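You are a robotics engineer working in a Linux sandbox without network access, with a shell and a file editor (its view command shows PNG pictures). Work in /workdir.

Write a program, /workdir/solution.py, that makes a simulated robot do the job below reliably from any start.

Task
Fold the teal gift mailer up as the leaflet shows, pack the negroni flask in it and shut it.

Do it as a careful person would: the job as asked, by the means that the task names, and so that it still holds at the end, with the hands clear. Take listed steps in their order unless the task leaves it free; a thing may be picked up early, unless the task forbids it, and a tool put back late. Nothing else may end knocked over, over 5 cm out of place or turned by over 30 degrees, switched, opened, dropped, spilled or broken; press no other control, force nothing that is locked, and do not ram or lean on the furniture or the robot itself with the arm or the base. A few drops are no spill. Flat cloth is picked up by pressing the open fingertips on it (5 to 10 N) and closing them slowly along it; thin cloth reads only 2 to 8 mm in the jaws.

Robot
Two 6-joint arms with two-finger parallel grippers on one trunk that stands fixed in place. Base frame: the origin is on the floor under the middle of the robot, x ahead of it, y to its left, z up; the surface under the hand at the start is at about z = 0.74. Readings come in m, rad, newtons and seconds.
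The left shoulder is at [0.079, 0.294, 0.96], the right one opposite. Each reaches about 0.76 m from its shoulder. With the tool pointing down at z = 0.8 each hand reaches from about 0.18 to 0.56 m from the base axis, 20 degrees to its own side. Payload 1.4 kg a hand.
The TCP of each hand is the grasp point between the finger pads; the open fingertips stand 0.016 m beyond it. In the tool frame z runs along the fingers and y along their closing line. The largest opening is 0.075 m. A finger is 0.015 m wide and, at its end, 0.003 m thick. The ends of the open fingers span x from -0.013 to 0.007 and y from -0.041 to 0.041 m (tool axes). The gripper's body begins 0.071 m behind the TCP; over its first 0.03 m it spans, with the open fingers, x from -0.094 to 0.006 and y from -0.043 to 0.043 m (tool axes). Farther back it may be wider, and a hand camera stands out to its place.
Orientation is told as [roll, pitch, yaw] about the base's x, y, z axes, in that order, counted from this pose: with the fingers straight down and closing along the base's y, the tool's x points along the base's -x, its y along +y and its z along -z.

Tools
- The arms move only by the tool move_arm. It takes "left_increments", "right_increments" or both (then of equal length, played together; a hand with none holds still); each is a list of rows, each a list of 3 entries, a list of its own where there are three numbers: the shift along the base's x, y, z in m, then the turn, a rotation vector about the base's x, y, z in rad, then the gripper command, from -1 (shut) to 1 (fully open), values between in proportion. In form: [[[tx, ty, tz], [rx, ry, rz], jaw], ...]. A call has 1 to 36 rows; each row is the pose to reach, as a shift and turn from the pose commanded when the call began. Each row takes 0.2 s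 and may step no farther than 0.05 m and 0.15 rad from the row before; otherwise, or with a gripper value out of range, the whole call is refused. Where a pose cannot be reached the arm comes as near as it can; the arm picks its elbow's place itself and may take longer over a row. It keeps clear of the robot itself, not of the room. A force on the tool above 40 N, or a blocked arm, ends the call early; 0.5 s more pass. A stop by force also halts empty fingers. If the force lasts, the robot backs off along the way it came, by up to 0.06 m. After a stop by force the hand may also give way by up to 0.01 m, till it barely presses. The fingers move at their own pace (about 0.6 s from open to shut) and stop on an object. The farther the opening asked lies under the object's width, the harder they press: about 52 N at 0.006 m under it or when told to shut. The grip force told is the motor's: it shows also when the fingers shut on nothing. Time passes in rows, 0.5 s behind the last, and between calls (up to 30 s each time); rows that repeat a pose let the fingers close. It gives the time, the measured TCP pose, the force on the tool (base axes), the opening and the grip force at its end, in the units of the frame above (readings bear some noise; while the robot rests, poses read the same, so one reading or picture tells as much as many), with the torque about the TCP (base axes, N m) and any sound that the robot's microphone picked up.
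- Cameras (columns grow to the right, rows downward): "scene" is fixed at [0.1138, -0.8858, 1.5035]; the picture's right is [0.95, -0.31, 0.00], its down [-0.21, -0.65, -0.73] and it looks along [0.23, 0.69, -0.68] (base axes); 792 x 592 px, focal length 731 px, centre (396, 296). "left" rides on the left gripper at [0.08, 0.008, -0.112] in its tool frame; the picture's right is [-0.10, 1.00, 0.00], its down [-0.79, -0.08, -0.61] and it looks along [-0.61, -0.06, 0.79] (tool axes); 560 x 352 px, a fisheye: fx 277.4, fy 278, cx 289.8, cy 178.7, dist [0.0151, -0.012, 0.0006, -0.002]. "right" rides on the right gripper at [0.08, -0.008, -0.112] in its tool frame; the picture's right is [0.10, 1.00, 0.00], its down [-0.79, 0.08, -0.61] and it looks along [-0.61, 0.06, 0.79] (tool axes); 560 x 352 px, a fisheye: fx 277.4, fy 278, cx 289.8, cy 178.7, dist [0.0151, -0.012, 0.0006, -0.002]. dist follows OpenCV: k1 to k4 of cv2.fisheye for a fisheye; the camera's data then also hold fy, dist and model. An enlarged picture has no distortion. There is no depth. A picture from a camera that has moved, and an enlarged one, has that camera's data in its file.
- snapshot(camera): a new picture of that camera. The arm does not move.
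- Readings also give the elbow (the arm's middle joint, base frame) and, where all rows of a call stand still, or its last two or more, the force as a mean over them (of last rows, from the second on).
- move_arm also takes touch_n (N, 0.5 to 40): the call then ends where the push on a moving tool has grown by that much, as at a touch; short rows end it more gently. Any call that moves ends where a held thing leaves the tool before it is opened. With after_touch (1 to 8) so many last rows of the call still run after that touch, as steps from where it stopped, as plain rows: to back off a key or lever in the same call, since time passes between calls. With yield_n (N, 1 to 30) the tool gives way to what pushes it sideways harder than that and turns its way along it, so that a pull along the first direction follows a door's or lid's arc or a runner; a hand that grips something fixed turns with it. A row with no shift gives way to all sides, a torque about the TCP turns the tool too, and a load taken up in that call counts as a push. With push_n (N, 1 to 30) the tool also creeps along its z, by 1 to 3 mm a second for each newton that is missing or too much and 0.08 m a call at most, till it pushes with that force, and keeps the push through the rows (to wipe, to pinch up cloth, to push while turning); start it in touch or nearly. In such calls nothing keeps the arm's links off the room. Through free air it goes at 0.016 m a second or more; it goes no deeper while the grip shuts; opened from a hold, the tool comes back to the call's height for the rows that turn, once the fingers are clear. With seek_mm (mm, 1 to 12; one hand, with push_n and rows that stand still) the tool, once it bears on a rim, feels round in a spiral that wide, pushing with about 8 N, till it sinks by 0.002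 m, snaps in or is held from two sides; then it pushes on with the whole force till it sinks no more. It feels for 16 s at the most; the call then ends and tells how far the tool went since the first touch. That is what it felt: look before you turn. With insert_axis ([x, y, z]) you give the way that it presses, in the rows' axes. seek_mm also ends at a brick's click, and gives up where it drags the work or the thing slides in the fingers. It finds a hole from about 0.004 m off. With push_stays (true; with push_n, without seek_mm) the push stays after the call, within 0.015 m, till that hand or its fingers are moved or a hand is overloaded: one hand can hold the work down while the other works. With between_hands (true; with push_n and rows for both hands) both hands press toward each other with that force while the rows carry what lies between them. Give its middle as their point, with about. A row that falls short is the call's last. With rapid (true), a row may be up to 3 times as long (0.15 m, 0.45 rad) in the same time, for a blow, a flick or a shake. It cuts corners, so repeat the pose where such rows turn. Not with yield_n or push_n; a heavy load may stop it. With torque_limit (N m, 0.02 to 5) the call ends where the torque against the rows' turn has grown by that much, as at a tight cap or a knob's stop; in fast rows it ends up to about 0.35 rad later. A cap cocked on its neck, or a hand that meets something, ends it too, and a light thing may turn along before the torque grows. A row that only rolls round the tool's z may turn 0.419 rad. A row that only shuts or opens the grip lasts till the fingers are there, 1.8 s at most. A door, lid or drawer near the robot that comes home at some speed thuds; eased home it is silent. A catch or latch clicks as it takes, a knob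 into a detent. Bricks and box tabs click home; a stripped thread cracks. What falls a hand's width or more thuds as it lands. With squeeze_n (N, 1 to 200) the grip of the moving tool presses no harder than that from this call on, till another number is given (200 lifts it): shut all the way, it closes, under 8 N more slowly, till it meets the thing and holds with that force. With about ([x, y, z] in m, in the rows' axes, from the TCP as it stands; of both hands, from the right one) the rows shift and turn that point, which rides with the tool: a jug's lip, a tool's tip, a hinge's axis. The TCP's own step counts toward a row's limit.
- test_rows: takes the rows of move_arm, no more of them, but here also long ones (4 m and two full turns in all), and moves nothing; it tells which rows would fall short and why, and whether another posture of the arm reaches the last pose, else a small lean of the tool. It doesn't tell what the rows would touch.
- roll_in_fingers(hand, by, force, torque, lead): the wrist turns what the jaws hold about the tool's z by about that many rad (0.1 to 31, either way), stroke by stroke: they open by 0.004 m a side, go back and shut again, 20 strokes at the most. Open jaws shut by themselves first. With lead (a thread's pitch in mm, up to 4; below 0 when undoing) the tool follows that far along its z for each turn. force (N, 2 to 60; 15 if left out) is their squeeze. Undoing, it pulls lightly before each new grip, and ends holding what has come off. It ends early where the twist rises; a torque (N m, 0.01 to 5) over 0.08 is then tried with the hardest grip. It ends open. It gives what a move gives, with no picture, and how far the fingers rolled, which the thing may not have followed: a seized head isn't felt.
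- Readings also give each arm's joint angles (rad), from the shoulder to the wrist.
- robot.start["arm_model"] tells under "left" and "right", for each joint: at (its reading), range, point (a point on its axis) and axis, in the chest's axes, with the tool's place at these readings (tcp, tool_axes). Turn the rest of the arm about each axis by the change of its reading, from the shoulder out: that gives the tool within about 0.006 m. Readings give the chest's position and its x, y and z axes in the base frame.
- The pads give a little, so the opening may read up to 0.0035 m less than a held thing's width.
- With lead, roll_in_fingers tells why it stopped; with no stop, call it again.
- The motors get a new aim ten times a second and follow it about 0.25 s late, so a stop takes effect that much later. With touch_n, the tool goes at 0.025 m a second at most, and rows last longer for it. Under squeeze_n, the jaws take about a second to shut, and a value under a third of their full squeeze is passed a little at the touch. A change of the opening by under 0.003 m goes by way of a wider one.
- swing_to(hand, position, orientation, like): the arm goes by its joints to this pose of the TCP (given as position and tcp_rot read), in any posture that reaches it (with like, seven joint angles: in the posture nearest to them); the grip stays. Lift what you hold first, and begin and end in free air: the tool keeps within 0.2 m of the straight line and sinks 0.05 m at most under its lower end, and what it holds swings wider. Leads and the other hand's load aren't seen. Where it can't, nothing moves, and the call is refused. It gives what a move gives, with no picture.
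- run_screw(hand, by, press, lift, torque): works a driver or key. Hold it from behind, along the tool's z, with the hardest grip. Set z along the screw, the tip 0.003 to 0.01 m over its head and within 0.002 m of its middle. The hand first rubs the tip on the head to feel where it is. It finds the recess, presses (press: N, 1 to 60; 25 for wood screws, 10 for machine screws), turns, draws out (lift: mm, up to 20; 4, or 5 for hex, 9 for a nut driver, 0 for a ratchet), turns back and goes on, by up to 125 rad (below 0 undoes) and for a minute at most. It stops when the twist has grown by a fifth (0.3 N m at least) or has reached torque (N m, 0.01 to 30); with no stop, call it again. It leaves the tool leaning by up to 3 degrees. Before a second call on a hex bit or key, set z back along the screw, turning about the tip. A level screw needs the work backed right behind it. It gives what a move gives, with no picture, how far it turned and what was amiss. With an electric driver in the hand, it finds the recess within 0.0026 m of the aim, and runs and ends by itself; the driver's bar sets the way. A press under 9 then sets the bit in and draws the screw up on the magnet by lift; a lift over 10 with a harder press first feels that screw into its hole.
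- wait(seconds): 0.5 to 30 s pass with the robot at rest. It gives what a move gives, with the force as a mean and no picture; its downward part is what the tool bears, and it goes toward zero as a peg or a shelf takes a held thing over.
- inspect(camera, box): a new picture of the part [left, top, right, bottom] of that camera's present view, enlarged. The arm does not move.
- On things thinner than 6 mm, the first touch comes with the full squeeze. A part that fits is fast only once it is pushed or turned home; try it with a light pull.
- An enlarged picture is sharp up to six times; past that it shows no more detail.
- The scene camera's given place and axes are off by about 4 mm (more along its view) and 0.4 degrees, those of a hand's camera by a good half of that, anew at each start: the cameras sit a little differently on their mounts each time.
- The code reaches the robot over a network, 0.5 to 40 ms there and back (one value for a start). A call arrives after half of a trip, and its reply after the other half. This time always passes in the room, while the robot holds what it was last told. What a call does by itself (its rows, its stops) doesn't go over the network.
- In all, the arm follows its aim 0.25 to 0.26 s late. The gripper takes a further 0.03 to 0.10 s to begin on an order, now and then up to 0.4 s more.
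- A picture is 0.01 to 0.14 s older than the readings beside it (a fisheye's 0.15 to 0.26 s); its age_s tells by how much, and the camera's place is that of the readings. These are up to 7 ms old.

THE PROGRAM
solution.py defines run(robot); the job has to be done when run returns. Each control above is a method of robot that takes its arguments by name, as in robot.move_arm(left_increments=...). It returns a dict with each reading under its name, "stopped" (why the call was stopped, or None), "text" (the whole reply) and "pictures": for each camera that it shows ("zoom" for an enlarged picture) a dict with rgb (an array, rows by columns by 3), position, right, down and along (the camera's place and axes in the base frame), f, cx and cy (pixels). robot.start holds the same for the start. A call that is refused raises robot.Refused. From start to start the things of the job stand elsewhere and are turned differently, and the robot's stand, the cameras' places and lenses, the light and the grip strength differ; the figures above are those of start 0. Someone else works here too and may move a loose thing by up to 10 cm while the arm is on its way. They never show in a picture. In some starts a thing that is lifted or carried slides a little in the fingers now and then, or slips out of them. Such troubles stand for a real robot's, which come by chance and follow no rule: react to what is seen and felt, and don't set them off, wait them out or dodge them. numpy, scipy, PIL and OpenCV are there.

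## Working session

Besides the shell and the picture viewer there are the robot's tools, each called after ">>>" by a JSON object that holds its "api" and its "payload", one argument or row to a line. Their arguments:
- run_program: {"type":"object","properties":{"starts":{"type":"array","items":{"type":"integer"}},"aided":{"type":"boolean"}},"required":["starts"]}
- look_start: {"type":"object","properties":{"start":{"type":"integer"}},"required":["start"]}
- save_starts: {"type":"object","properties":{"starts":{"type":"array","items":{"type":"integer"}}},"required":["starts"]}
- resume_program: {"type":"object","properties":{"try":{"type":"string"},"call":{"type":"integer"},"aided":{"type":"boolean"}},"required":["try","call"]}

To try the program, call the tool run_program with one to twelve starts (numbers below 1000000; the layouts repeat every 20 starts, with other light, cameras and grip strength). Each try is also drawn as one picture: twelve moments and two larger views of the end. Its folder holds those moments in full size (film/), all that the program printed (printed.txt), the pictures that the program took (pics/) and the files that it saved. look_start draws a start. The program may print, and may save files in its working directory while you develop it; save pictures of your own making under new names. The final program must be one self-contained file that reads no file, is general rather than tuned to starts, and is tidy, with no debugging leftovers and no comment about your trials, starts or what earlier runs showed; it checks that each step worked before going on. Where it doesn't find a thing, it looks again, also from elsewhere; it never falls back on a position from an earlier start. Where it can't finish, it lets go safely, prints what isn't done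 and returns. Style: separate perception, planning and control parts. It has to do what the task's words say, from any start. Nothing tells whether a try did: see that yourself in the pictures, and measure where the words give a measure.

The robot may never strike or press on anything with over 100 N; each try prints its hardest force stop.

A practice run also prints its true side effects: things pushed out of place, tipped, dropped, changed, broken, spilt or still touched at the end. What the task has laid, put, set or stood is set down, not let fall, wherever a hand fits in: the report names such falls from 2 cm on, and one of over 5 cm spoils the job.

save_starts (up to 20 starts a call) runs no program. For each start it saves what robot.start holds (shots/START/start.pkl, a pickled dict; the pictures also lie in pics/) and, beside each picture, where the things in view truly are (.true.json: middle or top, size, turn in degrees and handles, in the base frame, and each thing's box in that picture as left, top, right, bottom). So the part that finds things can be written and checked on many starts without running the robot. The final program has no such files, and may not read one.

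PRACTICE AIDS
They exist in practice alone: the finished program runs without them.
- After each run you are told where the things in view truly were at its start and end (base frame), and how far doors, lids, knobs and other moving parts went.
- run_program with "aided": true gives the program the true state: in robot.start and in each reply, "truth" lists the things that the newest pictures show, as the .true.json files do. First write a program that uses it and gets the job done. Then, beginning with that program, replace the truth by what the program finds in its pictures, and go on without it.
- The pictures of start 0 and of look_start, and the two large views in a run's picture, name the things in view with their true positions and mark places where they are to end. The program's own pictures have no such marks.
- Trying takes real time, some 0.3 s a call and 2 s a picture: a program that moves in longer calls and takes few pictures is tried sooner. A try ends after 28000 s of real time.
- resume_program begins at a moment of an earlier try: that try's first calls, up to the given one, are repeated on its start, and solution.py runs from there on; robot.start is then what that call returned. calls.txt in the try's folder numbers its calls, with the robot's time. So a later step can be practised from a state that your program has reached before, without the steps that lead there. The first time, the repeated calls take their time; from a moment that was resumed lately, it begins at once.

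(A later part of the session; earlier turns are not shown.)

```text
truly, parts that move: teal gift mailer right back ear turns from 90 (shut) to 0 (open) degrees: 0 at the start, -3.4 to 143.1 on the way, 89.5 at the end; teal gift mailer back wall turns from 90 (shut) to 0 (open) degrees: -0 at the start, -0.3 to 136.9 on the way, 91.3 at the end; teal gift mailer right outer wall turns from 90 (shut) to 0 (open) degrees: -0 at the start, -0 to 90.5 on the way, 89.5 at the end; teal gift mailer right lid wing turns from 90 (shut) to 0 (open) degrees: 0 at the start, -0.1 to 151.3 on the way, 87.6 at the end; teal gift mailer right wall top turns from 90 (shut) to 0 (open) degrees: 0 at the start, 0 to 94 on the way, 93.7 at the end; teal gift mailer lid turns from 90 (shut) to 0 (open) degrees: -0 at the start, -13.7 to 91.3 on the way, 91.2 at the end; teal gift mailer right inner wall turns from 90 (shut) to 0 (open) degrees: 0 at the start, 0 to 106.7 on the way, 86.7 at the end; teal gift mailer right front ear turns from 90 (shut) to 0 (open) degrees: -0 at the start, -10.5 to 138.3 on the way, 89.5 at the end

start 63: the program ran to its end; ended at 720 s after 423 calls; force stops 0; side effects: none; picture: runs/090_start63/film.png
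truly, at the start (base frame, m): teal gift mailer middle [0.431, -0.011, 0.741], turned -53.0 degrees; negroni flask middle [0.429, 0.241, 0.753], turned -36.0 degrees; teal gift mailer inside top [0.434, -0.008, 0.743], turned -53.0 degrees; teal gift mailer front wall middle [0.366, -0.06, 0.741], turned to 0.0 degrees (shut 90.0, open 0.0); teal gift mailer left inner wall middle [0.322, 0.135, 0.741], turned to 0.0 degrees (shut 90.0, open 0.0); teal gift mailer left wall top middle [0.34, 0.11, 0.741], turned to 0.0 degrees (shut 90.0, open 0.0); teal gift mailer left back ear middle [0.427, 0.128, 0.741], turned to 0.0 degrees (shut 90.0, open 0.0); teal gift mailer left outer wall middle [0.359, 0.086, 0.741], turned to -0.0 degrees (shut 90.0, open 0.0); teal gift mailer left front ear middle [0.299, 0.032, 0.741], turned to -0.0 degrees (shut 90.0, open 0.0); teal gift mailer right front ear middle [0.435, -0.15, 0.741], turned to -0.0 degrees (shut 90.0, open 0.0); teal gift mailer left lid wing middle [0.5, 0.168, 0.741], turned to 0.0 degrees (shut 90.0, open 0.0); teal gift mailer right outer wall middle [0.504, -0.108, 0.741], turned to -0.0 degrees (shut 90.0, open 0.0); teal gift mailer back wall middle [0.497, 0.038, 0.741], turned to -0.0 degrees (shut 90.0, open 0.0); teal gift mailer right wall top middle [0.523, -0.132, 0.741], turned to 0.0 degrees (shut 90.0, open 0.0); teal gift mailer right inner wall middle [0.541, -0.156, 0.741], turned to 0.0 degrees (shut 90.0, open 0.0); teal gift mailer lid middle [0.56, 0.086, 0.741], turned to -0.0 degrees (shut 90.0, open 0.0)
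truly, at the end (base frame, m): teal gift mailer right wall top middle [0.39, -0.016, 0.797], turned to 87.7 degrees (shut 90.0, open 0.0); teal gift mailer left wall top middle [0.384, 0.164, 0.797], turned to 84.5 degrees (shut 90.0, open 0.0); teal gift mailer right lid wing middle [0.39, -0.009, 0.774], turned to 87.7 degrees (shut 90.0, open 0.0); teal gift mailer right outer wall middle [0.39, -0.02, 0.769], turned to 89.5 degrees (shut 90.0, open 0.0); teal gift mailer right inner wall middle [0.39, -0.013, 0.77], turned to 92.7 degrees (shut 90.0, open 0.0); teal gift mailer left lid wing middle [0.385, 0.156, 0.774], turned to 88.9 degrees (shut 90.0, open 0.0); teal gift mailer left outer wall middle [0.384, 0.167, 0.769], turned to 89.5 degrees (shut 90.0, open 0.0); teal gift mailer left inner wall middle [0.384, 0.16, 0.77], turned to 94.8 degrees (shut 90.0, open 0.0); teal gift mailer lid middle [0.387, 0.074, 0.794], turned to 91.2 degrees (shut 90.0, open 0.0); teal gift mailer front wall middle [0.332, 0.072, 0.769], turned to 89.0 degrees (shut 90.0, open 0.0); teal gift mailer tuck flap middle [0.336, 0.072, 0.768], turned to 88.3 degrees (shut 90.0, open 0.0)
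truly, parts that move: teal gift mailer front wall turns from 90 (shut) to 0 (open) degrees: 0 at the start, 0 to 139.5 on the way, 89 at the end; teal gift mailer left inner wall turns from 90 (shut) to 0 (open) degrees: 0 at the start, -1.5 to 108.2 on the way, 94.8 at the end; teal gift mailer left wall top turns from 90 (shut) to 0 (open) degrees: 0 at the start, -1.6 to 95.1 on the way, 84.5 at the end; teal gift mailer left back ear turns from 90 (shut) to 0 (open) degrees: 0 at the start, -5.2 to 139.5 on the way, 89.4 at the end; teal gift mailer left outer wall turns from 90 (shut) to 0 (open) degrees: -0 at the start, -5.4 to 90.6 on the way, 89.5 at the end; teal gift mailer left front ear turns from 90 (shut) to 0 (open) degrees: -0 at the start, -12.3 to 137.3 on the way, 89.5 at the end; teal gift mailer right front ear turns from 90 (shut) to 0 (open) degrees: -0 at the start, -10 to 143.6 on the way, 89.5 at the end; teal gift mailer left lid wing turns from 90 (shut) to 0 (open) degrees: 0 at the start, 0 to 152.6 on the way, 88.9 at the end

start 65: the program ran to its end; ended at 165 s after 126 calls; force stops 2, the hardest at 40 N; side effects: none; picture: runs/090_start65/film.png
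truly, at the start (base frame, m): teal gift mailer middle [0.244, 0.042, 0.741], turned -101.0 degrees; negroni flask middle [0.391, 0.204, 0.753], turned 153.0 degrees; teal gift mailer inside top [0.248, 0.041, 0.743], turned -101.0 degrees; teal gift mailer left inner wall middle [0.278, 0.221, 0.741], turned to 0.0 degrees (shut 90.0, open 0.0); teal gift mailer left wall top middle [0.272, 0.191, 0.741], turned to 0.0 degrees (shut 90.0, open 0.0); teal gift mailer right back ear middle [0.302, -0.085, 0.741], turned to 0.0 degrees (shut 90.0, open 0.0); teal gift mailer right outer wall middle [0.221, -0.077, 0.741], turned to -0.0 degrees (shut 90.0, open 0.0); teal gift mailer left outer wall middle [0.267, 0.161, 0.741], turned to 0.0 degrees (shut 90.0, open 0.0); teal gift mailer right wall top middle [0.216, -0.107, 0.741], turned to 0.0 degrees (shut 90.0, open 0.0); teal gift mailer back wall middle [0.324, 0.026, 0.741], turned to -0.0 degrees (shut 90.0, open 0.0); teal gift mailer left back ear middle [0.344, 0.138, 0.741], turned to -0.0 degrees (shut 90.0, open 0.0); teal gift mailer right inner wall middle [0.21, -0.137, 0.741], turned to 0.0 degrees (shut 90.0, open 0.0); teal gift mailer right lid wing middle [0.384, -0.089, 0.741], turned to 0.0 degrees (shut 90.0, open 0.0); teal gift mailer right front ear middle [0.144, -0.055, 0.741], turned to -0.0 degrees (shut 90.0, open 0.0); teal gift mailer left front ear middle [0.186, 0.168, 0.741], turned to -0.0 degrees (shut 90.0, open 0.0); teal gift mailer lid middle [0.403, 0.012, 0.741], turned to -0.0 degrees (shut 90.0, open 0.0)
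truly, at the end (base frame, m): teal gift mailer middle [0.384, 0.039, 0.742], turned -89.0 degrees; negroni flask middle [0.352, 0.429, 0.753], turned -89.0 degrees; teal gift mailer inside top [0.388, 0.039, 0.743], turned -89.0 degrees; teal gift mailer left front ear middle [0.302, 0.149, 0.752], turned to 25.8 degrees (shut 90.0, open 0.0); teal gift mailer right front ear middle [0.305, -0.075, 0.742], turned to 0.1 degrees (shut 90.0, open 0.0); teal gift mailer left wall top middle [0.382, 0.191, 0.742], turned to 0.2 degrees (shut 90.0, open 0.0); teal gift mailer left outer wall middle [0.382, 0.16, 0.742], turned to 0.0 degrees (shut 90.0, open 0.0); teal gift mailer left inner wall middle [0.381, 0.221, 0.742], turned to 0.1 degrees (shut 90.0, open 0.0); teal gift mailer right wall top middle [0.386, -0.113, 0.742], turned to 0.2 degrees (shut 90.0, open 0.0); teal gift mailer right outer wall middle [0.385, -0.082, 0.742], turned to 0.0 degrees (shut 90.0, open 0.0); teal gift mailer right inner wall middle [0.386, -0.143, 0.742], turned to 0.0 degrees (shut 90.0, open 0.0); teal gift mailer front wall middle [0.302, 0.038, 0.742], turned to 0.3 degrees (shut 90.0, open 0.0); teal gift mailer left back ear middle [0.462, 0.154, 0.742], turned to 0.1 degrees (shut 90.0, open 0.0); teal gift mailer right back ear middle [0.465, -0.073, 0.742], turned to 0.1 degrees (shut 90.0, open 0.0); teal gift mailer back wall middle [0.465, 0.04, 0.742], turned to 0.0 degrees (shut 90.0, open 0.0); teal gift mailer left lid wing middle [0.545, 0.143, 0.742], turned to 0.1 degrees (shut 90.0, open 0.0)
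truly, parts that move: teal gift mailer left inner wall turns from 90 (shut) to 0 (open) degrees: 0 at the start, 0 to 0.1 on the way, 0.1 at the end; teal gift mailer left wall top turns from 90 (shut) to 0 (open) degrees: 0 at the start, 0 to 0.2 on the way, 0.2 at the end; teal gift mailer right back ear turns from 90 (shut) to 0 (open) degrees: 0 at the start, -0.1 to 0.1 on the way, 0.1 at the end; teal gift mailer right outer wall turns from 90 (shut) to 0 (open) degrees: -0 at the start, -0 to 0.1 on the way, 0 at the end; teal gift mailer left outer wall turns from 90 (shut) to 0 (open) degrees: 0 at the start, 0 to 0.1 on the way, 0 at the end; teal gift mailer right wall top turns from 90 (shut) to 0 (open) degrees: 0 at the start, 0 to 0.3 on the way, 0.2 at the end; teal gift mailer back wall turns from 90 (shut) to 0 (open) degrees: -0 at the start, -0 to 0.1 on the way, 0 at the end; teal gift mailer left back ear turns from 90 (shut) to 0 (open) degrees: -0 at the start, -0.1 to 0.1 on the way, 0.1 at the end

start 67: the program ran to its end; ended at 745 s after 463 calls; force stops 0; side effects: none; picture: runs/090_start67/film.png
truly, at the start (base frame, m): teal gift mailer middle [0.293, 0.015, 0.741], turned -43.0 degrees; negroni flask middle [0.306, 0.305, 0.753], turned -49.0 degrees; teal gift mailer inside top [0.296, 0.018, 0.743], turned -43.0 degrees; teal gift mailer front wall middle [0.238, -0.045, 0.741], turned to 0.0 degrees (shut 90.0, open 0.0); teal gift mailer right front ear middle [0.322, -0.121, 0.741], turned to -0.0 degrees (shut 90.0, open 0.0); teal gift mailer left lid wing middle [0.328, 0.203, 0.741], turned to 0.0 degrees (shut 90.0, open 0.0); teal gift mailer right outer wall middle [0.382, -0.067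, 0.741], turned to -0.0 degrees (shut 90.0, open 0.0); teal gift mailer left back ear middle [0.264, 0.151, 0.741], turned to 0.0 degrees (shut 90.0, open 0.0); teal gift mailer right wall top middle [0.405, -0.088, 0.741], turned to 0.0 degrees (shut 90.0, open 0.0); teal gift mailer left front ear middle [0.155, 0.033, 0.741], turned to -0.0 degrees (shut 90.0, open 0.0); teal gift mailer right inner wall middle [0.427, -0.109, 0.741], turned to 0.0 degrees (shut 90.0, open 0.0); teal gift mailer back wall middle [0.349, 0.075, 0.741], turned to -0.0 degrees (shut 90.0, open 0.0); teal gift mailer lid middle [0.403, 0.133, 0.741], turned to -0.0 degrees (shut 90.0, open 0.0); teal gift mailer tuck flap middle [0.454, 0.19, 0.741], turned to -0.0 degrees (shut 90.0, open 0.0); teal gift mailer right back ear middle [0.431, -0.003, 0.741], turned to 0.0 degrees (shut 90.0, open 0.0); teal gift mailer left outer wall middle [0.204, 0.097, 0.741], turned to -0.0 degrees (shut 90.0, open 0.0)
truly, at the end (base frame, m): teal gift mailer right wall top middle [0.383, -0.021, 0.796], turned to 90.6 degrees (shut 90.0, open 0.0); teal gift mailer left wall top middle [0.37, 0.159, 0.797], turned to 86.7 degrees (shut 90.0, open 0.0); teal gift mailer left front ear middle [0.339, 0.156, 0.768], turned to 89.4 degrees (shut 90.0, open 0.0); teal gift mailer right lid wing middle [0.383, -0.014, 0.774], turned to 89.0 degrees (shut 90.0, open 0.0); teal gift mailer right outer wall middle [0.383, -0.025, 0.769], turned to 89.5 degrees (shut 90.0, open 0.0); teal gift mailer left lid wing middle [0.371, 0.151, 0.774], turned to 88.9 degrees (shut 90.0, open 0.0); teal gift mailer right inner wall middle [0.383, -0.018, 0.769], turned to 88.6 degrees (shut 90.0, open 0.0);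 teal gift mailer left outer wall middle [0.37, 0.162, 0.769], turned to 89.5 degrees (shut 90.0, open 0.0); teal gift mailer left inner wall middle [0.37, 0.155, 0.77], turned to 92.5 degrees (shut 90.0, open 0.0); teal gift mailer lid middle [0.377, 0.069, 0.794], turned to 91.2 degrees (shut 90.0, open 0.0); teal gift mailer front wall middle [0.322, 0.064, 0.769], turned to 88.0 degrees (shut 90.0, open 0.0); teal gift mailer tuck flap middle [0.325, 0.065, 0.768], turned to 88.3 degrees (shut 90.0, open 0.0); teal gift mailer back wall middle [0.43, 0.072, 0.769], turned to 91.3 degrees (shut 90.0, open 0.0)
truly, parts that move: teal gift mailer front wall turns from 90 (shut) to 0 (open) degrees: 0 at the start, 0 to 140.6 on the way, 88 at the end; teal gift mailer right front ear turns from 90 (shut) to 0 (open) degrees: -0 at the start, -12.2 to 139.6 on the way, 89.4 at the end; teal gift mailer left lid wing turns from 90 (shut) to 0 (open) degrees: 0 at the start, 0 to 152.2 on the way, 88.9 at the end; teal gift mailer right outer wall turns from 90 (shut) to 0 (open) degrees: -0 at the start, -0.4 to 90.5 on the way, 89.5 at the end; teal gift mailer left back ear turns from 90 (shut) to 0 (open) degrees: 0 at the start, -5 to 140.5 on the way, 89.5 at the end; teal gift mailer right wall top turns from 90 (shut) to 0 (open) degrees: 0 at the start, 0 to 98.5 on the way, 90.6 at the end; teal gift mailer left front ear turns from 90 (shut) to 0 (open) degrees: -0 at the start, -14.9 to 138.2 on the way, 89.4 at the end; teal gift mailer right inner wall turns from 90 (shut) to 0 (open) degrees: 0 at the start, 0 to 108.1 on the way, 88.6 at the end

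start 69: the program ran to its end; ended at 689 s after 438 calls; force stops 0; side effects: none; picture: runs/090_start69/film.png
truly, at the start (base frame, m): teal gift mailer middle [0.291, -0.1, 0.741], turned -117.0 degrees; negroni flask middle [0.364, 0.161, 0.753], turned 110.0 degrees; teal gift mailer inside top [0.294, -0.102, 0.743], turned -117.0 degrees; teal gift mailer right back ear middle [0.311, -0.238, 0.741], turned to 0.0 degrees (shut 90.0, open 0.0); teal gift mailer back wall middle [0.363, -0.137, 0.741], turned to -0.0 degrees (shut 90.0, open 0.0); teal gift mailer right lid wing middle [0.389, -0.265, 0.741], turned to 0.0 degrees (shut 90.0, open 0.0); teal gift mailer right outer wall middle [0.236, -0.208, 0.741], turned to -0.0 degrees (shut 90.0, open 0.0); teal gift mailer lid middle [0.434, -0.173, 0.741], turned to -0.0 degrees (shut 90.0, open 0.0); teal gift mailer right wall top middle [0.222, -0.236, 0.741], turned to 0.0 degrees (shut 90.0, open 0.0); teal gift mailer right inner wall middle [0.208, -0.263, 0.741], turned to 0.0 degrees (shut 90.0, open 0.0); teal gift mailer tuck flap middle [0.502, -0.208, 0.741], turned to -0.0 degrees (shut 90.0, open 0.0); teal gift mailer right front ear middle [0.168, -0.165, 0.741], turned to -0.0 degrees (shut 90.0, open 0.0); teal gift mailer front wall middle [0.218, -0.063, 0.741], turned to 0.0 degrees (shut 90.0, open 0.0); teal gift mailer left front ear middle [0.27, 0.037, 0.741], turned to -0.0 degrees (shut 90.0, open 0.0); teal gift mailer left back ear middle [0.413, -0.035, 0.741], turned to 0.0 degrees (shut 90.0, open 0.0); teal gift mailer left lid wing middle [0.481, -0.083, 0.741], turned to 0.0 degrees (shut 90.0, open 0.0)
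truly, at the end (base frame, m): teal gift mailer middle [0.394, 0.046, 0.741], turned -97.0 degrees; negroni flask middle [0.526, 0.392, 0.753], turned 90.0 degrees; teal gift mailer inside top [0.398, 0.045, 0.743], turned -97.0 degrees; teal gift mailer right front ear middle [0.348, -0.048, 0.77], turned to 69.9 degrees (shut 90.0, open 0.0); teal gift mailer left inner wall middle [0.406, 0.148, 0.802], turned to 72.5 degrees (shut 90.0, open 0.0); teal gift mailer left front ear middle [0.372, 0.142, 0.77], turned to 82.4 degrees (shut 90.0, open 0.0); teal gift mailer left wall top middle [0.409, 0.172, 0.788], turned to 33.3 degrees (shut 90.0, open 0.0); teal gift mailer left outer wall middle [0.407, 0.155, 0.763], turned to 52.1 degrees (shut 90.0, open 0.0); teal gift mailer right wall top middle [0.376, -0.105, 0.742], turned to 0.8 degrees (shut 90.0, open 0.0); teal gift mailer right inner wall middle [0.373, -0.135, 0.743], turned to 0.8 degrees (shut 90.0, open 0.0); teal gift mailer right outer wall middle [0.38, -0.074, 0.742], turned to 0.6 degrees (shut 90.0, open 0.0); teal gift mailer right lid wing middle [0.46, -0.065, 0.847], turned to -0.8 degrees (shut 90.0, open 0.0); teal gift mailer right back ear middle [0.42, -0.05, 0.772], turned to 84.5 degrees (shut 90.0, open 0.0); teal gift mailer front wall middle [0.338, 0.052, 0.769], turned to 84.6 degrees (shut 90.0, open 0.0); teal gift mailer left back ear middle [0.441, 0.134, 0.772], turned to 82.8 degrees (shut 90.0, open 0.0); teal gift mailer left lid wing middle [0.484, 0.138, 0.847], turned to 0.9 degrees (shut 90.0, open 0.0)
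truly, parts that move: teal gift mailer right back ear turns from 90 (shut) to 0 (open) degrees: 0 at the start, -4.7 to 146.5 on the way, 84.5 at the end; teal gift mailer back wall turns from 90 (shut) to 0 (open) degrees: -0 at the start, -0.2 to 137.5 on the way, 77.5 at the end; teal gift mailer right lid wing turns from 90 (shut) to 0 (open) degrees: 0 at the start, -0.8 to 1.3 on the way, -0.8 at the end; teal gift mailer right outer wall turns from 90 (shut) to 0 (open) degrees: -0 at the start, -0 to 2.8 on the way, 0.6 at the end; teal gift mailer lid turns from 90 (shut) to 0 (open) degrees: -0 at the start, -1.2 to 0.4 on the way, -1.2 at the end; teal gift mailer right wall top turns from 90 (shut) to 0 (open) degrees: 0 at the start, 0 to 2.2 on the way, 0.8 at the end; teal gift mailer right inner wall turns from 90 (shut) to 0 (open) degrees: 0 at the start, 0 to 1.3 on the way, 0.8 at the end; teal gift mailer tuck flap turns from 90 (shut) to 0 (open) degrees: -0 at the start, -0 to 0.5 on the way, 0.3 at the end

start 72: the program ran to its end; ended at 755 s after 464 calls; force stops 0; side effects: none; picture: runs/090_start72/film.png
truly, at the start (base frame, m): teal gift mailer middle [0.323, -0.146, 0.741], turned -82.0 degrees; negroni flask middle [0.437, 0.091, 0.753], turned 61.0 degrees; teal gift mailer inside top [0.327, -0.146, 0.743], turned -82.0 degrees; teal gift mailer right wall top middle [0.344, -0.297, 0.741], turned to 0.0 degrees (shut 90.0, open 0.0); teal gift mailer right inner wall middle [0.349, -0.327, 0.741], turned to 0.0 degrees (shut 90.0, open 0.0); teal gift mailer right outer wall middle [0.34, -0.266, 0.741], turned to -0.0 degrees (shut 90.0, open 0.0); teal gift mailer right front ear middle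 [0.26, -0.27, 0.741], turned to -0.0 degrees (shut 90.0, open 0.0); teal gift mailer right back ear middle [0.418, -0.248, 0.741], turned to 0.0 degrees (shut 90.0, open 0.0); teal gift mailer front wall middle [0.243, -0.158, 0.741], turned to -0.0 degrees (shut 90.0, open 0.0); teal gift mailer back wall middle [0.404, -0.135, 0.741], turned to -0.0 degrees (shut 90.0, open 0.0); teal gift mailer right lid wing middle [0.498, -0.225, 0.741], turned to 0.0 degrees (shut 90.0, open 0.0); teal gift mailer lid middle [0.483, -0.124, 0.741], turned to -0.0 degrees (shut 90.0, open 0.0); teal gift mailer left outer wall middle [0.306, -0.027, 0.741], turned to -0.0 degrees (shut 90.0, open 0.0); teal gift mailer left front ear middle [0.228, -0.045, 0.741], turned to -0.0 degrees (shut 90.0, open 0.0); teal gift mailer left back ear middle [0.387, -0.023, 0.741], turned to 0.0 degrees (shut 90.0, open 0.0); teal gift mailer tuck flap middle [0.558, -0.113, 0.741], turned to -0.0 degrees (shut 90.0, open 0.0)
truly, at the end (base frame, m): teal gift mailer right wall top middle [0.373, -0.021, 0.796], turned to 93.5 degrees (shut 90.0, open 0.0); teal gift mailer left wall top middle [0.366, 0.159, 0.797], turned to 84.7 degrees (shut 90.0, open 0.0); teal gift mailer right lid wing middle [0.373, -0.014, 0.774], turned to 87.8 degrees (shut 90.0, open 0.0); teal gift mailer right outer wall middle [0.373, -0.025, 0.769], turned to 89.5 degrees (shut 90.0, open 0.0); teal gift mailer right inner wall middle [0.372, -0.018, 0.769], turned to 86.7 degrees (shut 90.0, open 0.0); teal gift mailer left lid wing middle [0.367, 0.151, 0.774], turned to 88.9 degrees (shut 90.0, open 0.0); teal gift mailer left outer wall middle [0.366, 0.162, 0.769], turned to 89.5 degrees (shut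 90.0, open 0.0); teal gift mailer left inner wall middle [0.366, 0.155, 0.77], turned to 94.5 degrees (shut 90.0, open 0.0); teal gift mailer lid middle [0.37, 0.069, 0.794], turned to 91.9 degrees (shut 90.0, open 0.0); teal gift mailer front wall middle [0.315, 0.067, 0.769], turned to 89.0 degrees (shut 90.0, open 0.0); teal gift mailer tuck flap middle [0.318, 0.067, 0.768], turned to 87.6 degrees (shut 90.0, open 0.0); teal gift mailer back wall middle [0.423, 0.071, 0.769], turned to 90.7 degrees (shut 90.0, open 0.0)
truly, parts that move: teal gift mailer right wall top turns from 90 (shut) to 0 (open) degrees: 0 at the start, 0 to 98.2 on the way, 93.5 at the end; teal gift mailer right inner wall turns from 90 (shut) to 0 (open) degrees: 0 at the start, 0 to 107.1 on the way, 86.7 at the end; teal gift mailer right outer wall turns from 90 (shut) to 0 (open) degrees: -0 at the start, -0 to 90.5 on the way, 89.5 at the end; teal gift mailer right front ear turns from 90 (shut) to 0 (open) degrees: -0 at the start, -14 to 146.4 on the way, 89.5 at the end; teal gift mailer right back ear turns from 90 (shut) to 0 (open) degrees: 0 at the start, -3.4 to 147.4 on the way, 89.5 at the end; teal gift mailer front wall turns from 90 (shut) to 0 (open) degrees: -0 at the start, -0 to 141.5 on the way, 89 at the end; teal gift mailer back wall turns from 90 (shut) to 0 (open) degrees: -0 at the start, -0.1 to 137 on the way, 90.7 at the end; teal gift mailer right lid wing turns from 90 (shut) to 0 (open) degrees: 0 at the start, 0 to 151.8 on the way, 87.8 at the end

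start 74: the program ran to its end; ended at 740 s after 439 calls; force stops 0; side effects: none; picture: runs/090_start74/film.png
truly, at the start (base frame, m): teal gift mailer middle [0.266, -0.096, 0.741], turned -104.0 degrees; negroni flask middle [0.283, 0.202, 0.753], turned 9.0 degrees; teal gift mailer inside top [0.27, -0.097, 0.743], turned -104.0 degrees; teal gift mailer right back ear middle [0.315, -0.226, 0.741], turned to 0.0 degrees (shut 90.0, open 0.0); teal gift mailer right outer wall middle [0.235, -0.213, 0.741], turned to -0.0 degrees (shut 90.0, open 0.0); teal gift mailer back wall middle [0.345, -0.116, 0.741], turned to -0.0 degrees (shut 90.0, open 0.0); teal gift mailer right wall top middle [0.228, -0.243, 0.741], turned to 0.0 degrees (shut 90.0, open 0.0); teal gift mailer right inner wall middle [0.22, -0.272, 0.741], turned to 0.0 degrees (shut 90.0, open 0.0); teal gift mailer right front ear middle [0.16, -0.186, 0.741], turned to -0.0 degrees (shut 90.0, open 0.0); teal gift mailer right lid wing middle [0.397, -0.235, 0.741], turned to 0.0 degrees (shut 90.0, open 0.0); teal gift mailer front wall middle [0.187, -0.075, 0.741], turned to 0.0 degrees (shut 90.0, open 0.0); teal gift mailer lid middle [0.422, -0.136, 0.741], turned to -0.0 degrees (shut 90.0, open 0.0); teal gift mailer left back ear middle [0.372, -0.006, 0.741], turned to 0.0 degrees (shut 90.0, open 0.0); teal gift mailer left outer wall middle [0.296, 0.021, 0.741], turned to -0.0 degrees (shut 90.0, open 0.0); teal gift mailer tuck flap middle [0.496, -0.155, 0.741], turned to -0.0 degrees (shut 90.0, open 0.0); teal gift mailer left lid wing middle [0.448, -0.038, 0.741], turned to 0.0 degrees (shut 90.0, open 0.0)
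truly, at the end (base frame, m): teal gift mailer middle [0.38, 0.066, 0.741], turned -88.0 degrees; teal gift mailer left wall top middle [0.377, 0.157, 0.797], turned to 85.9 degrees (shut 90.0, open 0.0); teal gift mailer right wall top middle [0.383, -0.024, 0.797], turned to 88.5 degrees (shut 90.0, open 0.0); teal gift mailer left lid wing middle [0.377, 0.149, 0.774], turned to 88.9 degrees (shut 90.0, open 0.0); teal gift mailer right lid wing middle [0.383, -0.016, 0.774], turned to 87.8 degrees (shut 90.0, open 0.0); teal gift mailer left outer wall middle [0.376, 0.16, 0.769], turned to 89.5 degrees (shut 90.0, open 0.0); teal gift mailer right outer wall middle [0.383, -0.027, 0.769], turned to 89.5 degrees (shut 90.0, open 0.0); teal gift mailer left inner wall middle [0.377, 0.153, 0.77], turned to 93.3 degrees (shut 90.0, open 0.0); teal gift mailer right inner wall middle [0.383, -0.02, 0.77], turned to 91.7 degrees (shut 90.0, open 0.0); teal gift mailer lid middle [0.38, 0.066, 0.794], turned to 91.2 degrees (shut 90.0, open 0.0); teal gift mailer front wall middle [0.325, 0.064, 0.769], turned to 89.0 degrees (shut 90.0, open 0.0); teal gift mailer tuck flap middle [0.328, 0.065, 0.768], turned to 88.3 degrees (shut 90.0, open 0.0); teal gift mailer back wall middle [0.433, 0.068, 0.769], turned to 91.3 degrees (shut 90.0, open 0.0)
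truly, parts that move: teal gift mailer right back ear turns from 90 (shut) to 0 (open) degrees: 0 at the start, -4.4 to 144.3 on the way, 89.5 at the end; teal gift mailer right outer wall turns from 90 (shut) to 0 (open) degrees: -0 at the start, -0.1 to 90.5 on the way, 89.5 at the end; teal gift mailer back wall turns from 90 (shut) to 0 (open) degrees: -0 at the start, -0 to 137.4 on the way, 91.3 at the end; teal gift mailer right wall top turns from 90 (shut) to 0 (open) degrees: 0 at the start, 0 to 98.6 on the way, 88.5 at the end; teal gift mailer right inner wall turns from 90 (shut) to 0 (open) degrees: 0 at the start, 0 to 109 on the way, 91.7 at the end; teal gift mailer right front ear turns from 90 (shut) to 0 (open) degrees: -0 at the start, -19.5 to 143.6 on the way, 89.5 at the end; teal gift mailer right lid wing turns from 90 (shut) to 0 (open) degrees: 0 at the start, 0 to 152.3 on the way, 87.8 at the end; teal gift mailer front wall turns from 90 (shut) to 0 (open) degrees: 0 at the start, 0 to 143.3 on the way, 89 at the end

start 76: the program ran to its end; ended at 821 s after 490 calls; force stops 0; side effects: none; picture: runs/090_start76/film.png
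truly, at the start (base frame, m): teal gift mailer middle [0.397, -0.118, 0.741], turned -82.0 degrees; negroni flask middle [0.596, 0.141, 0.753], turned 75.0 degrees; teal gift mailer inside top [0.401, -0.117, 0.743], turned -82.0 degrees; teal gift mailer right front ear middle [0.332, -0.241, 0.741], turned to -0.0 degrees (shut 90.0, open 0.0); teal gift mailer left inner wall middle [0.372, 0.063, 0.741], turned to 0.0 degrees (shut 90.0, open 0.0); teal gift mailer front wall middle [0.316, -0.129, 0.741], turned to 0.0 degrees (shut 90.0, open 0.0); teal gift mailer right outer wall middle [0.413, -0.238, 0.741], turned to -0.0 degrees (shut 90.0, open 0.0); teal gift mailer left wall top middle [0.376, 0.033, 0.741], turned to 0.0 degrees (shut 90.0, open 0.0); teal gift mailer right wall top middle [0.417, -0.268, 0.741], turned to 0.0 degrees (shut 90.0, open 0.0); teal gift mailer right inner wall middle [0.421, -0.298, 0.741], turned to 0.0 degrees (shut 90.0, open 0.0); teal gift mailer left outer wall middle [0.381, 0.002, 0.741], turned to -0.0 degrees (shut 90.0, open 0.0); teal gift mailer left front ear middle [0.302, -0.016, 0.741], turned to -0.0 degrees (shut 90.0, open 0.0); teal gift mailer right back ear middle [0.491, -0.22, 0.741], turned to 0.0 degrees (shut 90.0, open 0.0); teal gift mailer back wall middle [0.478, -0.107, 0.741], turned to -0.0 degrees (shut 90.0, open 0.0); teal gift mailer left back ear middle [0.461, 0.005, 0.741], turned to 0.0 degrees (shut 90.0, open 0.0); teal gift mailer right lid wing middle [0.571, -0.197, 0.741], turned to 0.0 degrees (shut 90.0, open 0.0)
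truly, at the end (base frame, m): teal gift mailer left wall top middle [0.371, 0.141, 0.797], turned to 84.1 degrees (shut 90.0, open 0.0); teal gift mailer right wall top middle [0.382, -0.039, 0.797], turned to 87.5 degrees (shut 90.0, open 0.0); teal gift mailer left front ear middle [0.34, 0.139, 0.768], turned to 89.4 degrees (shut 90.0, open 0.0); teal gift mailer right lid wing middle [0.382, -0.032, 0.774], turned to 87.6 degrees (shut 90.0, open 0.0); teal gift mailer left lid wing middle [0.372, 0.133, 0.774], turned to 88.9 degrees (shut 90.0, open 0.0); teal gift mailer right outer wall middle [0.382, -0.042, 0.769], turned to 89.5 degrees (shut 90.0, open 0.0); teal gift mailer left outer wall middle [0.371, 0.144, 0.769], turned to 89.5 degrees (shut 90.0, open 0.0); teal gift mailer right inner wall middle [0.382, -0.036, 0.77], turned to 92.9 degrees (shut 90.0, open 0.0); teal gift mailer left inner wall middle [0.371, 0.137, 0.77], turned to 95.1 degrees (shut 90.0, open 0.0); teal gift mailer lid middle [0.377, 0.051, 0.794], turned to 91.6 degrees (shut 90.0, open 0.0); teal gift mailer front wall middle [0.322, 0.048, 0.769], turned to 87.9 degrees (shut 90.0, open 0.0); teal gift mailer tuck flap middle [0.325, 0.048, 0.768], turned to 87.9 degrees (shut 90.0, open 0.0); teal gift mailer back wall middle [0.43, 0.054, 0.769], turned to 91.0 degrees (shut 90.0, open 0.0); door lever middle [0.089, 0.522, 1.021], turned to -0.0 degrees (shut 0.0, open 40.0)
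truly, parts that move: teal gift mailer right front ear turns from 90 (shut) to 0 (open) degrees: -0 at the start, -13.8 to 131.7 on the way, 89.4 at the end; teal gift mailer left inner wall turns from 90 (shut) to 0 (open) degrees: 0 at the start, -1.6 to 107.1 on the way, 95.1 at the end; teal gift mailer front wall turns from 90 (shut) to 0 (open) degrees: 0 at the start, 0 to 141.3 on the way, 87.9 at the end; teal gift mailer right outer wall turns from 90 (shut) to 0 (open) degrees: -0 at the start, -0 to 90.5 on the way, 89.5 at the end; teal gift mailer left wall top turns from 90 (shut) to 0 (open) degrees: 0 at the start, -1.6 to 95.9 on the way, 84.1 at the end; teal gift mailer right wall top turns from 90 (shut) to 0 (open) degrees: 0 at the start, 0 to 94.1 on the way, 87.5 at the end; teal gift mailer right inner wall turns from 90 (shut) to 0 (open) degrees: 0 at the start, 0 to 108.5 on the way, 92.9 at the end; teal gift mailer left outer wall turns from 90 (shut) to 0 (open) degrees: -0 at the start, -28 to 90.6 on the way, 89.5 at the end
```

```bash
cd /workdir; for d in runs/090_start*; do echo $d; grep -h "FAIL\|STOPPED\|DONE" $d/dev.txt | cut -c1-130; done; echo; awk '/#### step 4/{f=1} f' runs/090_start65/dev.txt | cut -c1-210 | grep -v "turn_joints\|true" | head -64
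```

```text
runs/090_start44
## FAIL 334 roll_side>pinch_side the side wall does not close over the ears
## FAIL 367 roll_side>pinch_side the side wall does not close over the ears
## FAIL 400 roll_side>pinch_side the side wall does not close over the ears
## FAIL 405 roll_side the card does not stay folded
#### STOPPED 10 roll the right wall over the card does not stay folded
runs/090_start51
#### DONE t=734 real=1288
runs/090_start62
#### DONE t=747 real=1326
runs/090_start63
#### DONE t=719 real=1274
runs/090_start65
## FAIL 98 raise_wall>pry the card's edge slips off the pad
## FAIL 109 raise_wall an arm was stopped on its way
## FAIL 120 raise_wall an arm was stopped on its way
## FAIL 125 raise_wall the card does not stay folded
#### STOPPED 4 raise the front wall the card does not stay folded
runs/090_start67
#### DONE t=745 real=1317
runs/090_start69
## FAIL 437 roll_side the card does not stay folded
#### STOPPED 9 roll the left wall over the card does not stay folded
runs/090_start72
#### DONE t=755 real=1299
runs/090_start74
#### DONE t=739 real=1310
runs/090_start76
## FAIL 425 fold_wing>check_pinch the fingers missed the card
#### DONE t=820 real=1500

#### step 4 raise the front wall t=92 real=202
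80 travel  l[-74,137,49] e[2,0,1] F[-3,-0,1] o30.0 r[-33,32,12] e[-3,2,0] F[-3,-3,1] o0.0 |  (384,39,1.0) 
81 hold>feel_down  r[-31,30,7] e[-1,0,0] F[-0,-1,2] o0.0 |  (384,39,1.0) 
82 hold>feel_down  r[-31,31,6] e[-1,1,2] F[-5,-5,9] o0.0 |  (384,39,1.0) 
83 hold>bear>bear  r[-33,33,3] e[-2,2,-3] F[-2,-3,26] o0.0 |  (384,39,1.0) 
84 pry  l[-78,131,10] e[-2,1,1] F[-0,1,2] o30.0 |  (384,39,1.0) 
85 pry>feel_down  l[-77,131,6] e[-1,0,2] F[-1,3,11] o30.0 |  (384,39,1.0) 
86 pry  l[-76,122,7] e[0,-1,2] F[-4,9,4] o30.8 |  (384,39,1.0) 
87 pry  l[-75,105,36] e[1,-7,0] F[0,-0,-2] o30.0 | Lfear=8.7 (384,39,1.0) 
88 pry  l[-77,130,44] e[-1,-1,0] F[2,-2,-2] o30.0 |  (384,39,1.0) 
89 pry  l[-78,131,9] e[-2,1,-1] F[-1,0,2] o30.0 |  (384,39,1.0) 
90 pry>feel_down  l[-77,131,6] e[-1,1,2] F[-2,2,9] o30.0 |  (384,39,1.0) 
91 pry  l[-75,120,7] e[1,-2,2] F[-2,9,4] o30.8 |  (384,39,1.0) 
92 pry  l[-73,102,36] e[3,-10,1] F[-0,1,-2] o30.0 | Lfear=54 (384,39,1.0) 
93 pry  l[-78,128,45] e[-2,-3,1] F[3,-0,-1] o30.0 | Lfear=24 (384,39,1.0) 
94 pry  l[-79,132,10] e[-3,1,0] F[-0,1,2] o30.0 | Lfear=14 (384,39,1.0) 
95 pry>feel_down  l[-77,131,6] e[-1,1,2] F[-2,1,10] o30.0 | Lfear=7.6 (384,39,1.0) 
96 pry  l[-75,118,7] e[1,-4,3] F[0,12,7] o30.8 | Lfear=13 (384,39,1.0) 
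97 pry  l[-71,99,36] e[5,-13,1] F[-0,1,-3] o30.0 | Lfear=58 (384,39,1.0) 
98 pry  l[-78,130,43] e[-2,-1,-0] F[3,-0,-2] o30.0 | Lfear=26 (384,39,1.0) 
## FAIL 98 raise_wall>pry the card's edge slips off the pad
99 retreat  l[-75,139,110] e[3,-1,-0] F[-1,0,-2] o42.0 |  (384,39,1.0) 
100 retreat  r[-30,54,109] e[2,-0,-1] F[-1,-0,-2] o0.0 |  (384,39,1.0) 
## 103 fit (384,41,0.5) Lfear=24 a=0.86 1s
104 travel  l[-74,136,49] e[2,-0,0] F[-2,0,1] o30.0 r[-32,32,12] e[-2,2,-0] F[-3,-3,1] o0.0 |  (384,39,1.0) 
105 hold>feel_down  r[-31,30,7] e[-1,0,-0] F[-1,-1,1] o0.0 |  (384,39,1.0) 
106 hold>feel_down  r[-31,30,6] e[-1,0,2] F[-4,-5,9] o0.0 |  (384,39,1.0) 
107 hold>bear>bear  r[-33,33,3] e[-2,2,-3] F[-2,-2,25] o0.0 |  (384,39,1.0) 
108 raise_wall  l[-78,139,15] e[-2,2,0] F[-1,4,5] o30.0 |  (384,39,1.0) 
  !! 109 move_arm ['stopped in row 3 (left hand): the force on the tool passed its limit at 40 N (the readings are from after the stop); the commanded pose is now the measured one']
## FAIL 109 raise_wall an arm was stopped on its way
109 raise_wall  l[-77,133,15] e[0,0,0] F[-1,-2,2] o30.0 |  (384,39,1.0) 
110 retreat  l[-76,169,111] e[1,1,1] F[-0,0,-2] o42.0 |  (384,39,1.0) 
111 retreat  r[-25,48,113] e[6,-3,3] F[0,-0,-1] o0.0 |  (384,39,1.0) 
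## 114 fit (384,41,0.5) Lfear=24 a=0.86 1s
115 travel  l[-74,136,49] e[2,-0,1] F[-3,2,0] o30.0 r[-32,32,11] e[-2,2,-1] F[-2,-2,1] o0.0 |  (384,39,1.0) 
116 hold>feel_down  r[-30,30,7] e[0,0,-0] F[-1,-2,3] o0.0 |  (384,39,1.0) 
117 hold>feel_down  r[-30,31,6] e[0,1,2] F[0,-0,11] o0.0 |  (384,39,1.0) 
118 hold>bear>bear  r[-31,33,3] e[-1,2,-3] F[-3,-3,26] o0.0 |  (384,39,1.0) 
119 raise_wall  l[-78,138,15] e[-2,1,0] F[-1,0,1] o30.0 |  (384,39,1.0) 
  !! 120 move_arm ['stopped in row 4 (left hand): the force on the tool passed its limit at 40 N (the readings are from after the stop); the commanded pose is now the measured one']
## FAIL 120 raise_wall an arm was stopped on its way
120 raise_wall  l[-75,129,15] e[0,0,0] F[-2,-0,1] o30.0 |  (384,39,1.0) 
121 retreat  l[-74,165,109] e[2,1,-1] F[0,-0,-2] o42.0 |  (384,39,1.0) 
122 retreat  r[-30,52,111] e[-0,0,1] F[1,0,-2] o0.0 |  (384,39,1.0) 
## 125 fit (385,41,0.5) Lfear=24 Lwing=-3.0 a=0.86 1s
## FAIL 125 raise_wall the card does not stay folded
#### STOPPED 4 raise the front wall the card does not stay folded
```

```bash
cd /workdir && awk '/#### step 10/{f=1} f' runs/090_start44/dev.txt | sed 's/ B[0-9/]*//; s/roll_over>//' | cut -c1-190 | grep -v "turn_joints\|feel_down" | head -56
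```

```text
#### step 10 roll the right wall over t=474 real=861
296 carry  l[-56,27,23] e[0,-1,-1] F[1,-2,4] o2.0 |  (375,14,0.0) 
297 carry  l[-52,26,85] e[2,-2,0] F[-0,0,-1] o30.1 | front=90 (372,104,0.0) 
## 300 fit (378,109,-0.1) front=88 back=87 Lfear=89 Lbear=89 Louter=89 Ltop=86 Linner=93 Rfear=72 Rbear=81 a=0.89 1s
##   true (6,5,-0.1) Rfear=77
301 travel  r[-26,201,110] e[-1,1,-0] F[1,0,1] o30.3 l[-23,51,11] e[-6,1,-1] F[1,1,2] o0.0 | Linner=93 Ltop=86 (372,104,0.0) 
304 hold>bear>bear  l[-17,51,3] e[-1,1,-2] F[-3,-1,26] o0.0 |  (371,105,-1.0) 
305 pry_side_up>travel  r[-3,206,44] e[-0,1,0] F[-4,-1,1] o30.3 |  (371,105,-1.0) 
306 pry_side_up>pry  r[-5,201,9] e[-3,2,-1] F[-3,-2,1] o30.3 |  (371,105,-1.0) 
310 pry_side_up>pry  r[-3,189,3] e[-1,-2,3] F[-3,-11,1] o30.9 |  (371,105,-1.0) 
311 pry_side_up>pry  r[-4,179,40] e[-1,2,-3] F[5,-3,-0] o30.6 | Rinner=15 Rtop=20 Router=4.2 (371,105,-1.0) 
312 pry_side_up  r[-5,158,55] e[-3,9,-5] F[-0,-3,-1] o30.4 | Rtop=45 (371,105,-1.0) 
314 pry_side_up  r[-3,199,56] e[-1,1,-1] F[3,1,-2] o30.3 | Rinner=0.3 Rtop=21 Router=-0.0 (371,105,-1.0) 
## 316 fit (378,110,-1.4) front=88 back=87 Lfear=89 Lbear=89 Louter=89 Ltop=86 Linner=93 Rfear=73 Rbear=81 Rtop=9.9 Rinner=13 a=0.95 0s
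##   true (7,5,-0.4) Rfear=77 Rtop=21 Rinner=0.3
317 roll_over  r[-25,232,19] e[-7,6,-1] F[0,1,1] o0.0 |  (371,105,-1.0) 
318 push  r[-19,221,14] e[-1,0,5] F[-1,0,1] o0.0 |  (371,105,-1.0) 
319 push  r[-15,194,11] e[3,1,3] F[-1,-3,3] o0.0 | Rinner=2.8 Rtop=27 (371,105,-1.0) 
320 push  r[-14,187,31] e[4,-0,2] F[2,-1,-3] o0.0 | Rtop=30 Router=8.3 (371,105,-1.0) 
321 push  r[-17,168,55] e[1,2,-1] F[-0,-2,-3] o0.0 | Rinner=9.6 Rtop=45 Router=14 (371,105,-1.0) 
322 push  r[-18,131,79] e[-0,-0,-1] F[0,-1,-3] o0.0 | Rtop=74 Router=22 (371,105,-1.0) 
323 push  r[-19,106,86] e[-2,-3,-0] F[-2,-2,-0] o18.4 | Rinner=-0.5 Router=4.5 Rtop=37 (371,105,-1.0) 
324 push  r[-16,82,85] e[1,-7,1] F[-2,-2,-0] o36.4 |  (371,105,-1.0) 
325 push  r[-18,80,65] e[-1,0,-2] F[-2,-4,0] o51.9 |  (371,105,-1.0) 
326 push  r[-19,80,48] e[-1,4,-2] F[-2,-4,1] o50.5 |  (371,105,-1.0) 
327 push  r[-19,81,38] e[-1,2,-1] F[-1,-1,2] o39.4 |  (371,105,-1.0) 
328 push  r[-17,83,30] e[1,1,-1] F[-2,-0,2] o32.5 | Rfear=82 (371,105,-1.0) 
329 let_go  l[-28,61,91] e[4,-2,1] F[-0,-1,-2] o0.0 |  (371,105,-1.0) 
330 pinch_side>push  r[-18,79,21] e[0,-0,1] F[-2,-4,1] o32.5 | Rfear=84 (371,105,-1.0) 
331 pinch_side>push  r[-17,78,10] e[1,1,-0] F[-1,-2,1] o37.6 |  (371,105,-1.0) 
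332 pinch_side  r[-19,90,10] e[-1,0,-0] F[-3,-3,-0] o2.0 | Rfear=81 (355,113,8.0) 
333 pinch_side  r[-20,90,9] e[-2,1,-1] F[-1,1,1] o2.0 |  (354,113,9.0) 
334 pinch_side  r[-19,90,10] e[-1,0,-0] F[-2,-4,0] o2.0 |  (354,114,9.0) 
## FAIL 334 roll_side>pinch_side the side wall does not close over the ears
335 retreat  l[-50,74,135] e[1,-1,0] F[0,-1,-1] o0.0 |  (354,114,9.0) 
336 retreat  r[-38,89,108] e[-0,-1,-2] F[0,-0,-2] o14.1 | Rfear=77 (354,114,9.0) 
## 339 fit (359,119,8.8) front=87 back=87 Lfear=89 Lbear=89 Louter=88 Ltop=86 Linner=93 Rfear=74 Rbear=82 Router=3.8 Rtop=18 Rinner=20 a=0.87 2s
##   true (5,5,-0.2) Rtop=37 Rinner=-0.5
341 carry  l[-56,29,23] e[-0,1,-1] F[0,-1,4] o2.0 |  (353,114,9.0) 
342 carry  l[-53,27,86] e[1,-1,1] F[-1,1,-2] o30.1 |  (374,105,2.0) 
## 345 fit (379,111,1.6) front=87 back=88 Lfear=89 Lbear=89 Louter=89 Ltop=87 Linner=93 Rfear=71 Rbear=81 Rtop=19 Rinner=20 a=0.88 1s
##   true (5,6,-0.4) Rfear=77 Rtop=37 Rinner=-0.5
346 travel  r[-25,201,110] e[-0,1,-0] F[-0,0,0] o30.4 l[-22,51,11] e[-5,1,-1] F[0,1,2] o0.0 |  (374,106,2.0) 
349 hold>bear>bear  l[-18,50,3] e[-2,1,-3] F[-2,-0,28] o0.0 |  (373,107,1.0) 
350 roll_over  r[-24,231,19] e[-6,5,-1] F[1,0,2] o0.0 |  (373,107,1.0) 
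351 push  r[-17,221,14] e[1,-0,5] F[-2,-1,2] o0.0 |  (373,107,1.0) 
352 push  r[-17,193,10] e[1,0,3] F[-1,-1,2] o0.0 |  (373,107,1.0) 
353 push  r[-16,188,29] e[2,0,1] F[-2,-1,-2] o0.0 |  (373,107,1.0) 
354 push  r[-17,165,57] e[1,0,0] F[2,-1,-2] o0.0 | Rinner=3.3 Rtop=52 Router=15 (373,107,1.0) 
355 push  r[-17,132,80] e[1,-0,0] F[1,-1,-2] o0.0 | Rinner=8.6 Rtop=78 Router=17 (373,107,1.0) 
356 push  r[-19,109,85] e[-2,-1,-2] F[-4,-2,0] o18.0 | Rinner=-0.1 Router=5.7 Rtop=38 (373,107,1.0) 
357 push  r[-16,84,84] e[1,-6,1] F[-3,-3,-0] o36.4 |  (373,107,1.0) 
358 push  r[-18,79,66] e[-1,-1,-1] F[-3,-4,0] o51.9 |  (373,107,1.0) 
359 push  r[-19,80,48] e[-1,3,-2] F[-1,-3,1] o49.5 |  (373,107,1.0) 
360 push  r[-17,80,38] e[0,1,-1] F[-0,-0,2] o39.6 |  (373,107,1.0) 
361 push  r[-18,82,30] e[-1,-0,-0] F[0,1,2] o31.6 | Rfear=83 (373,107,1.0) 
```

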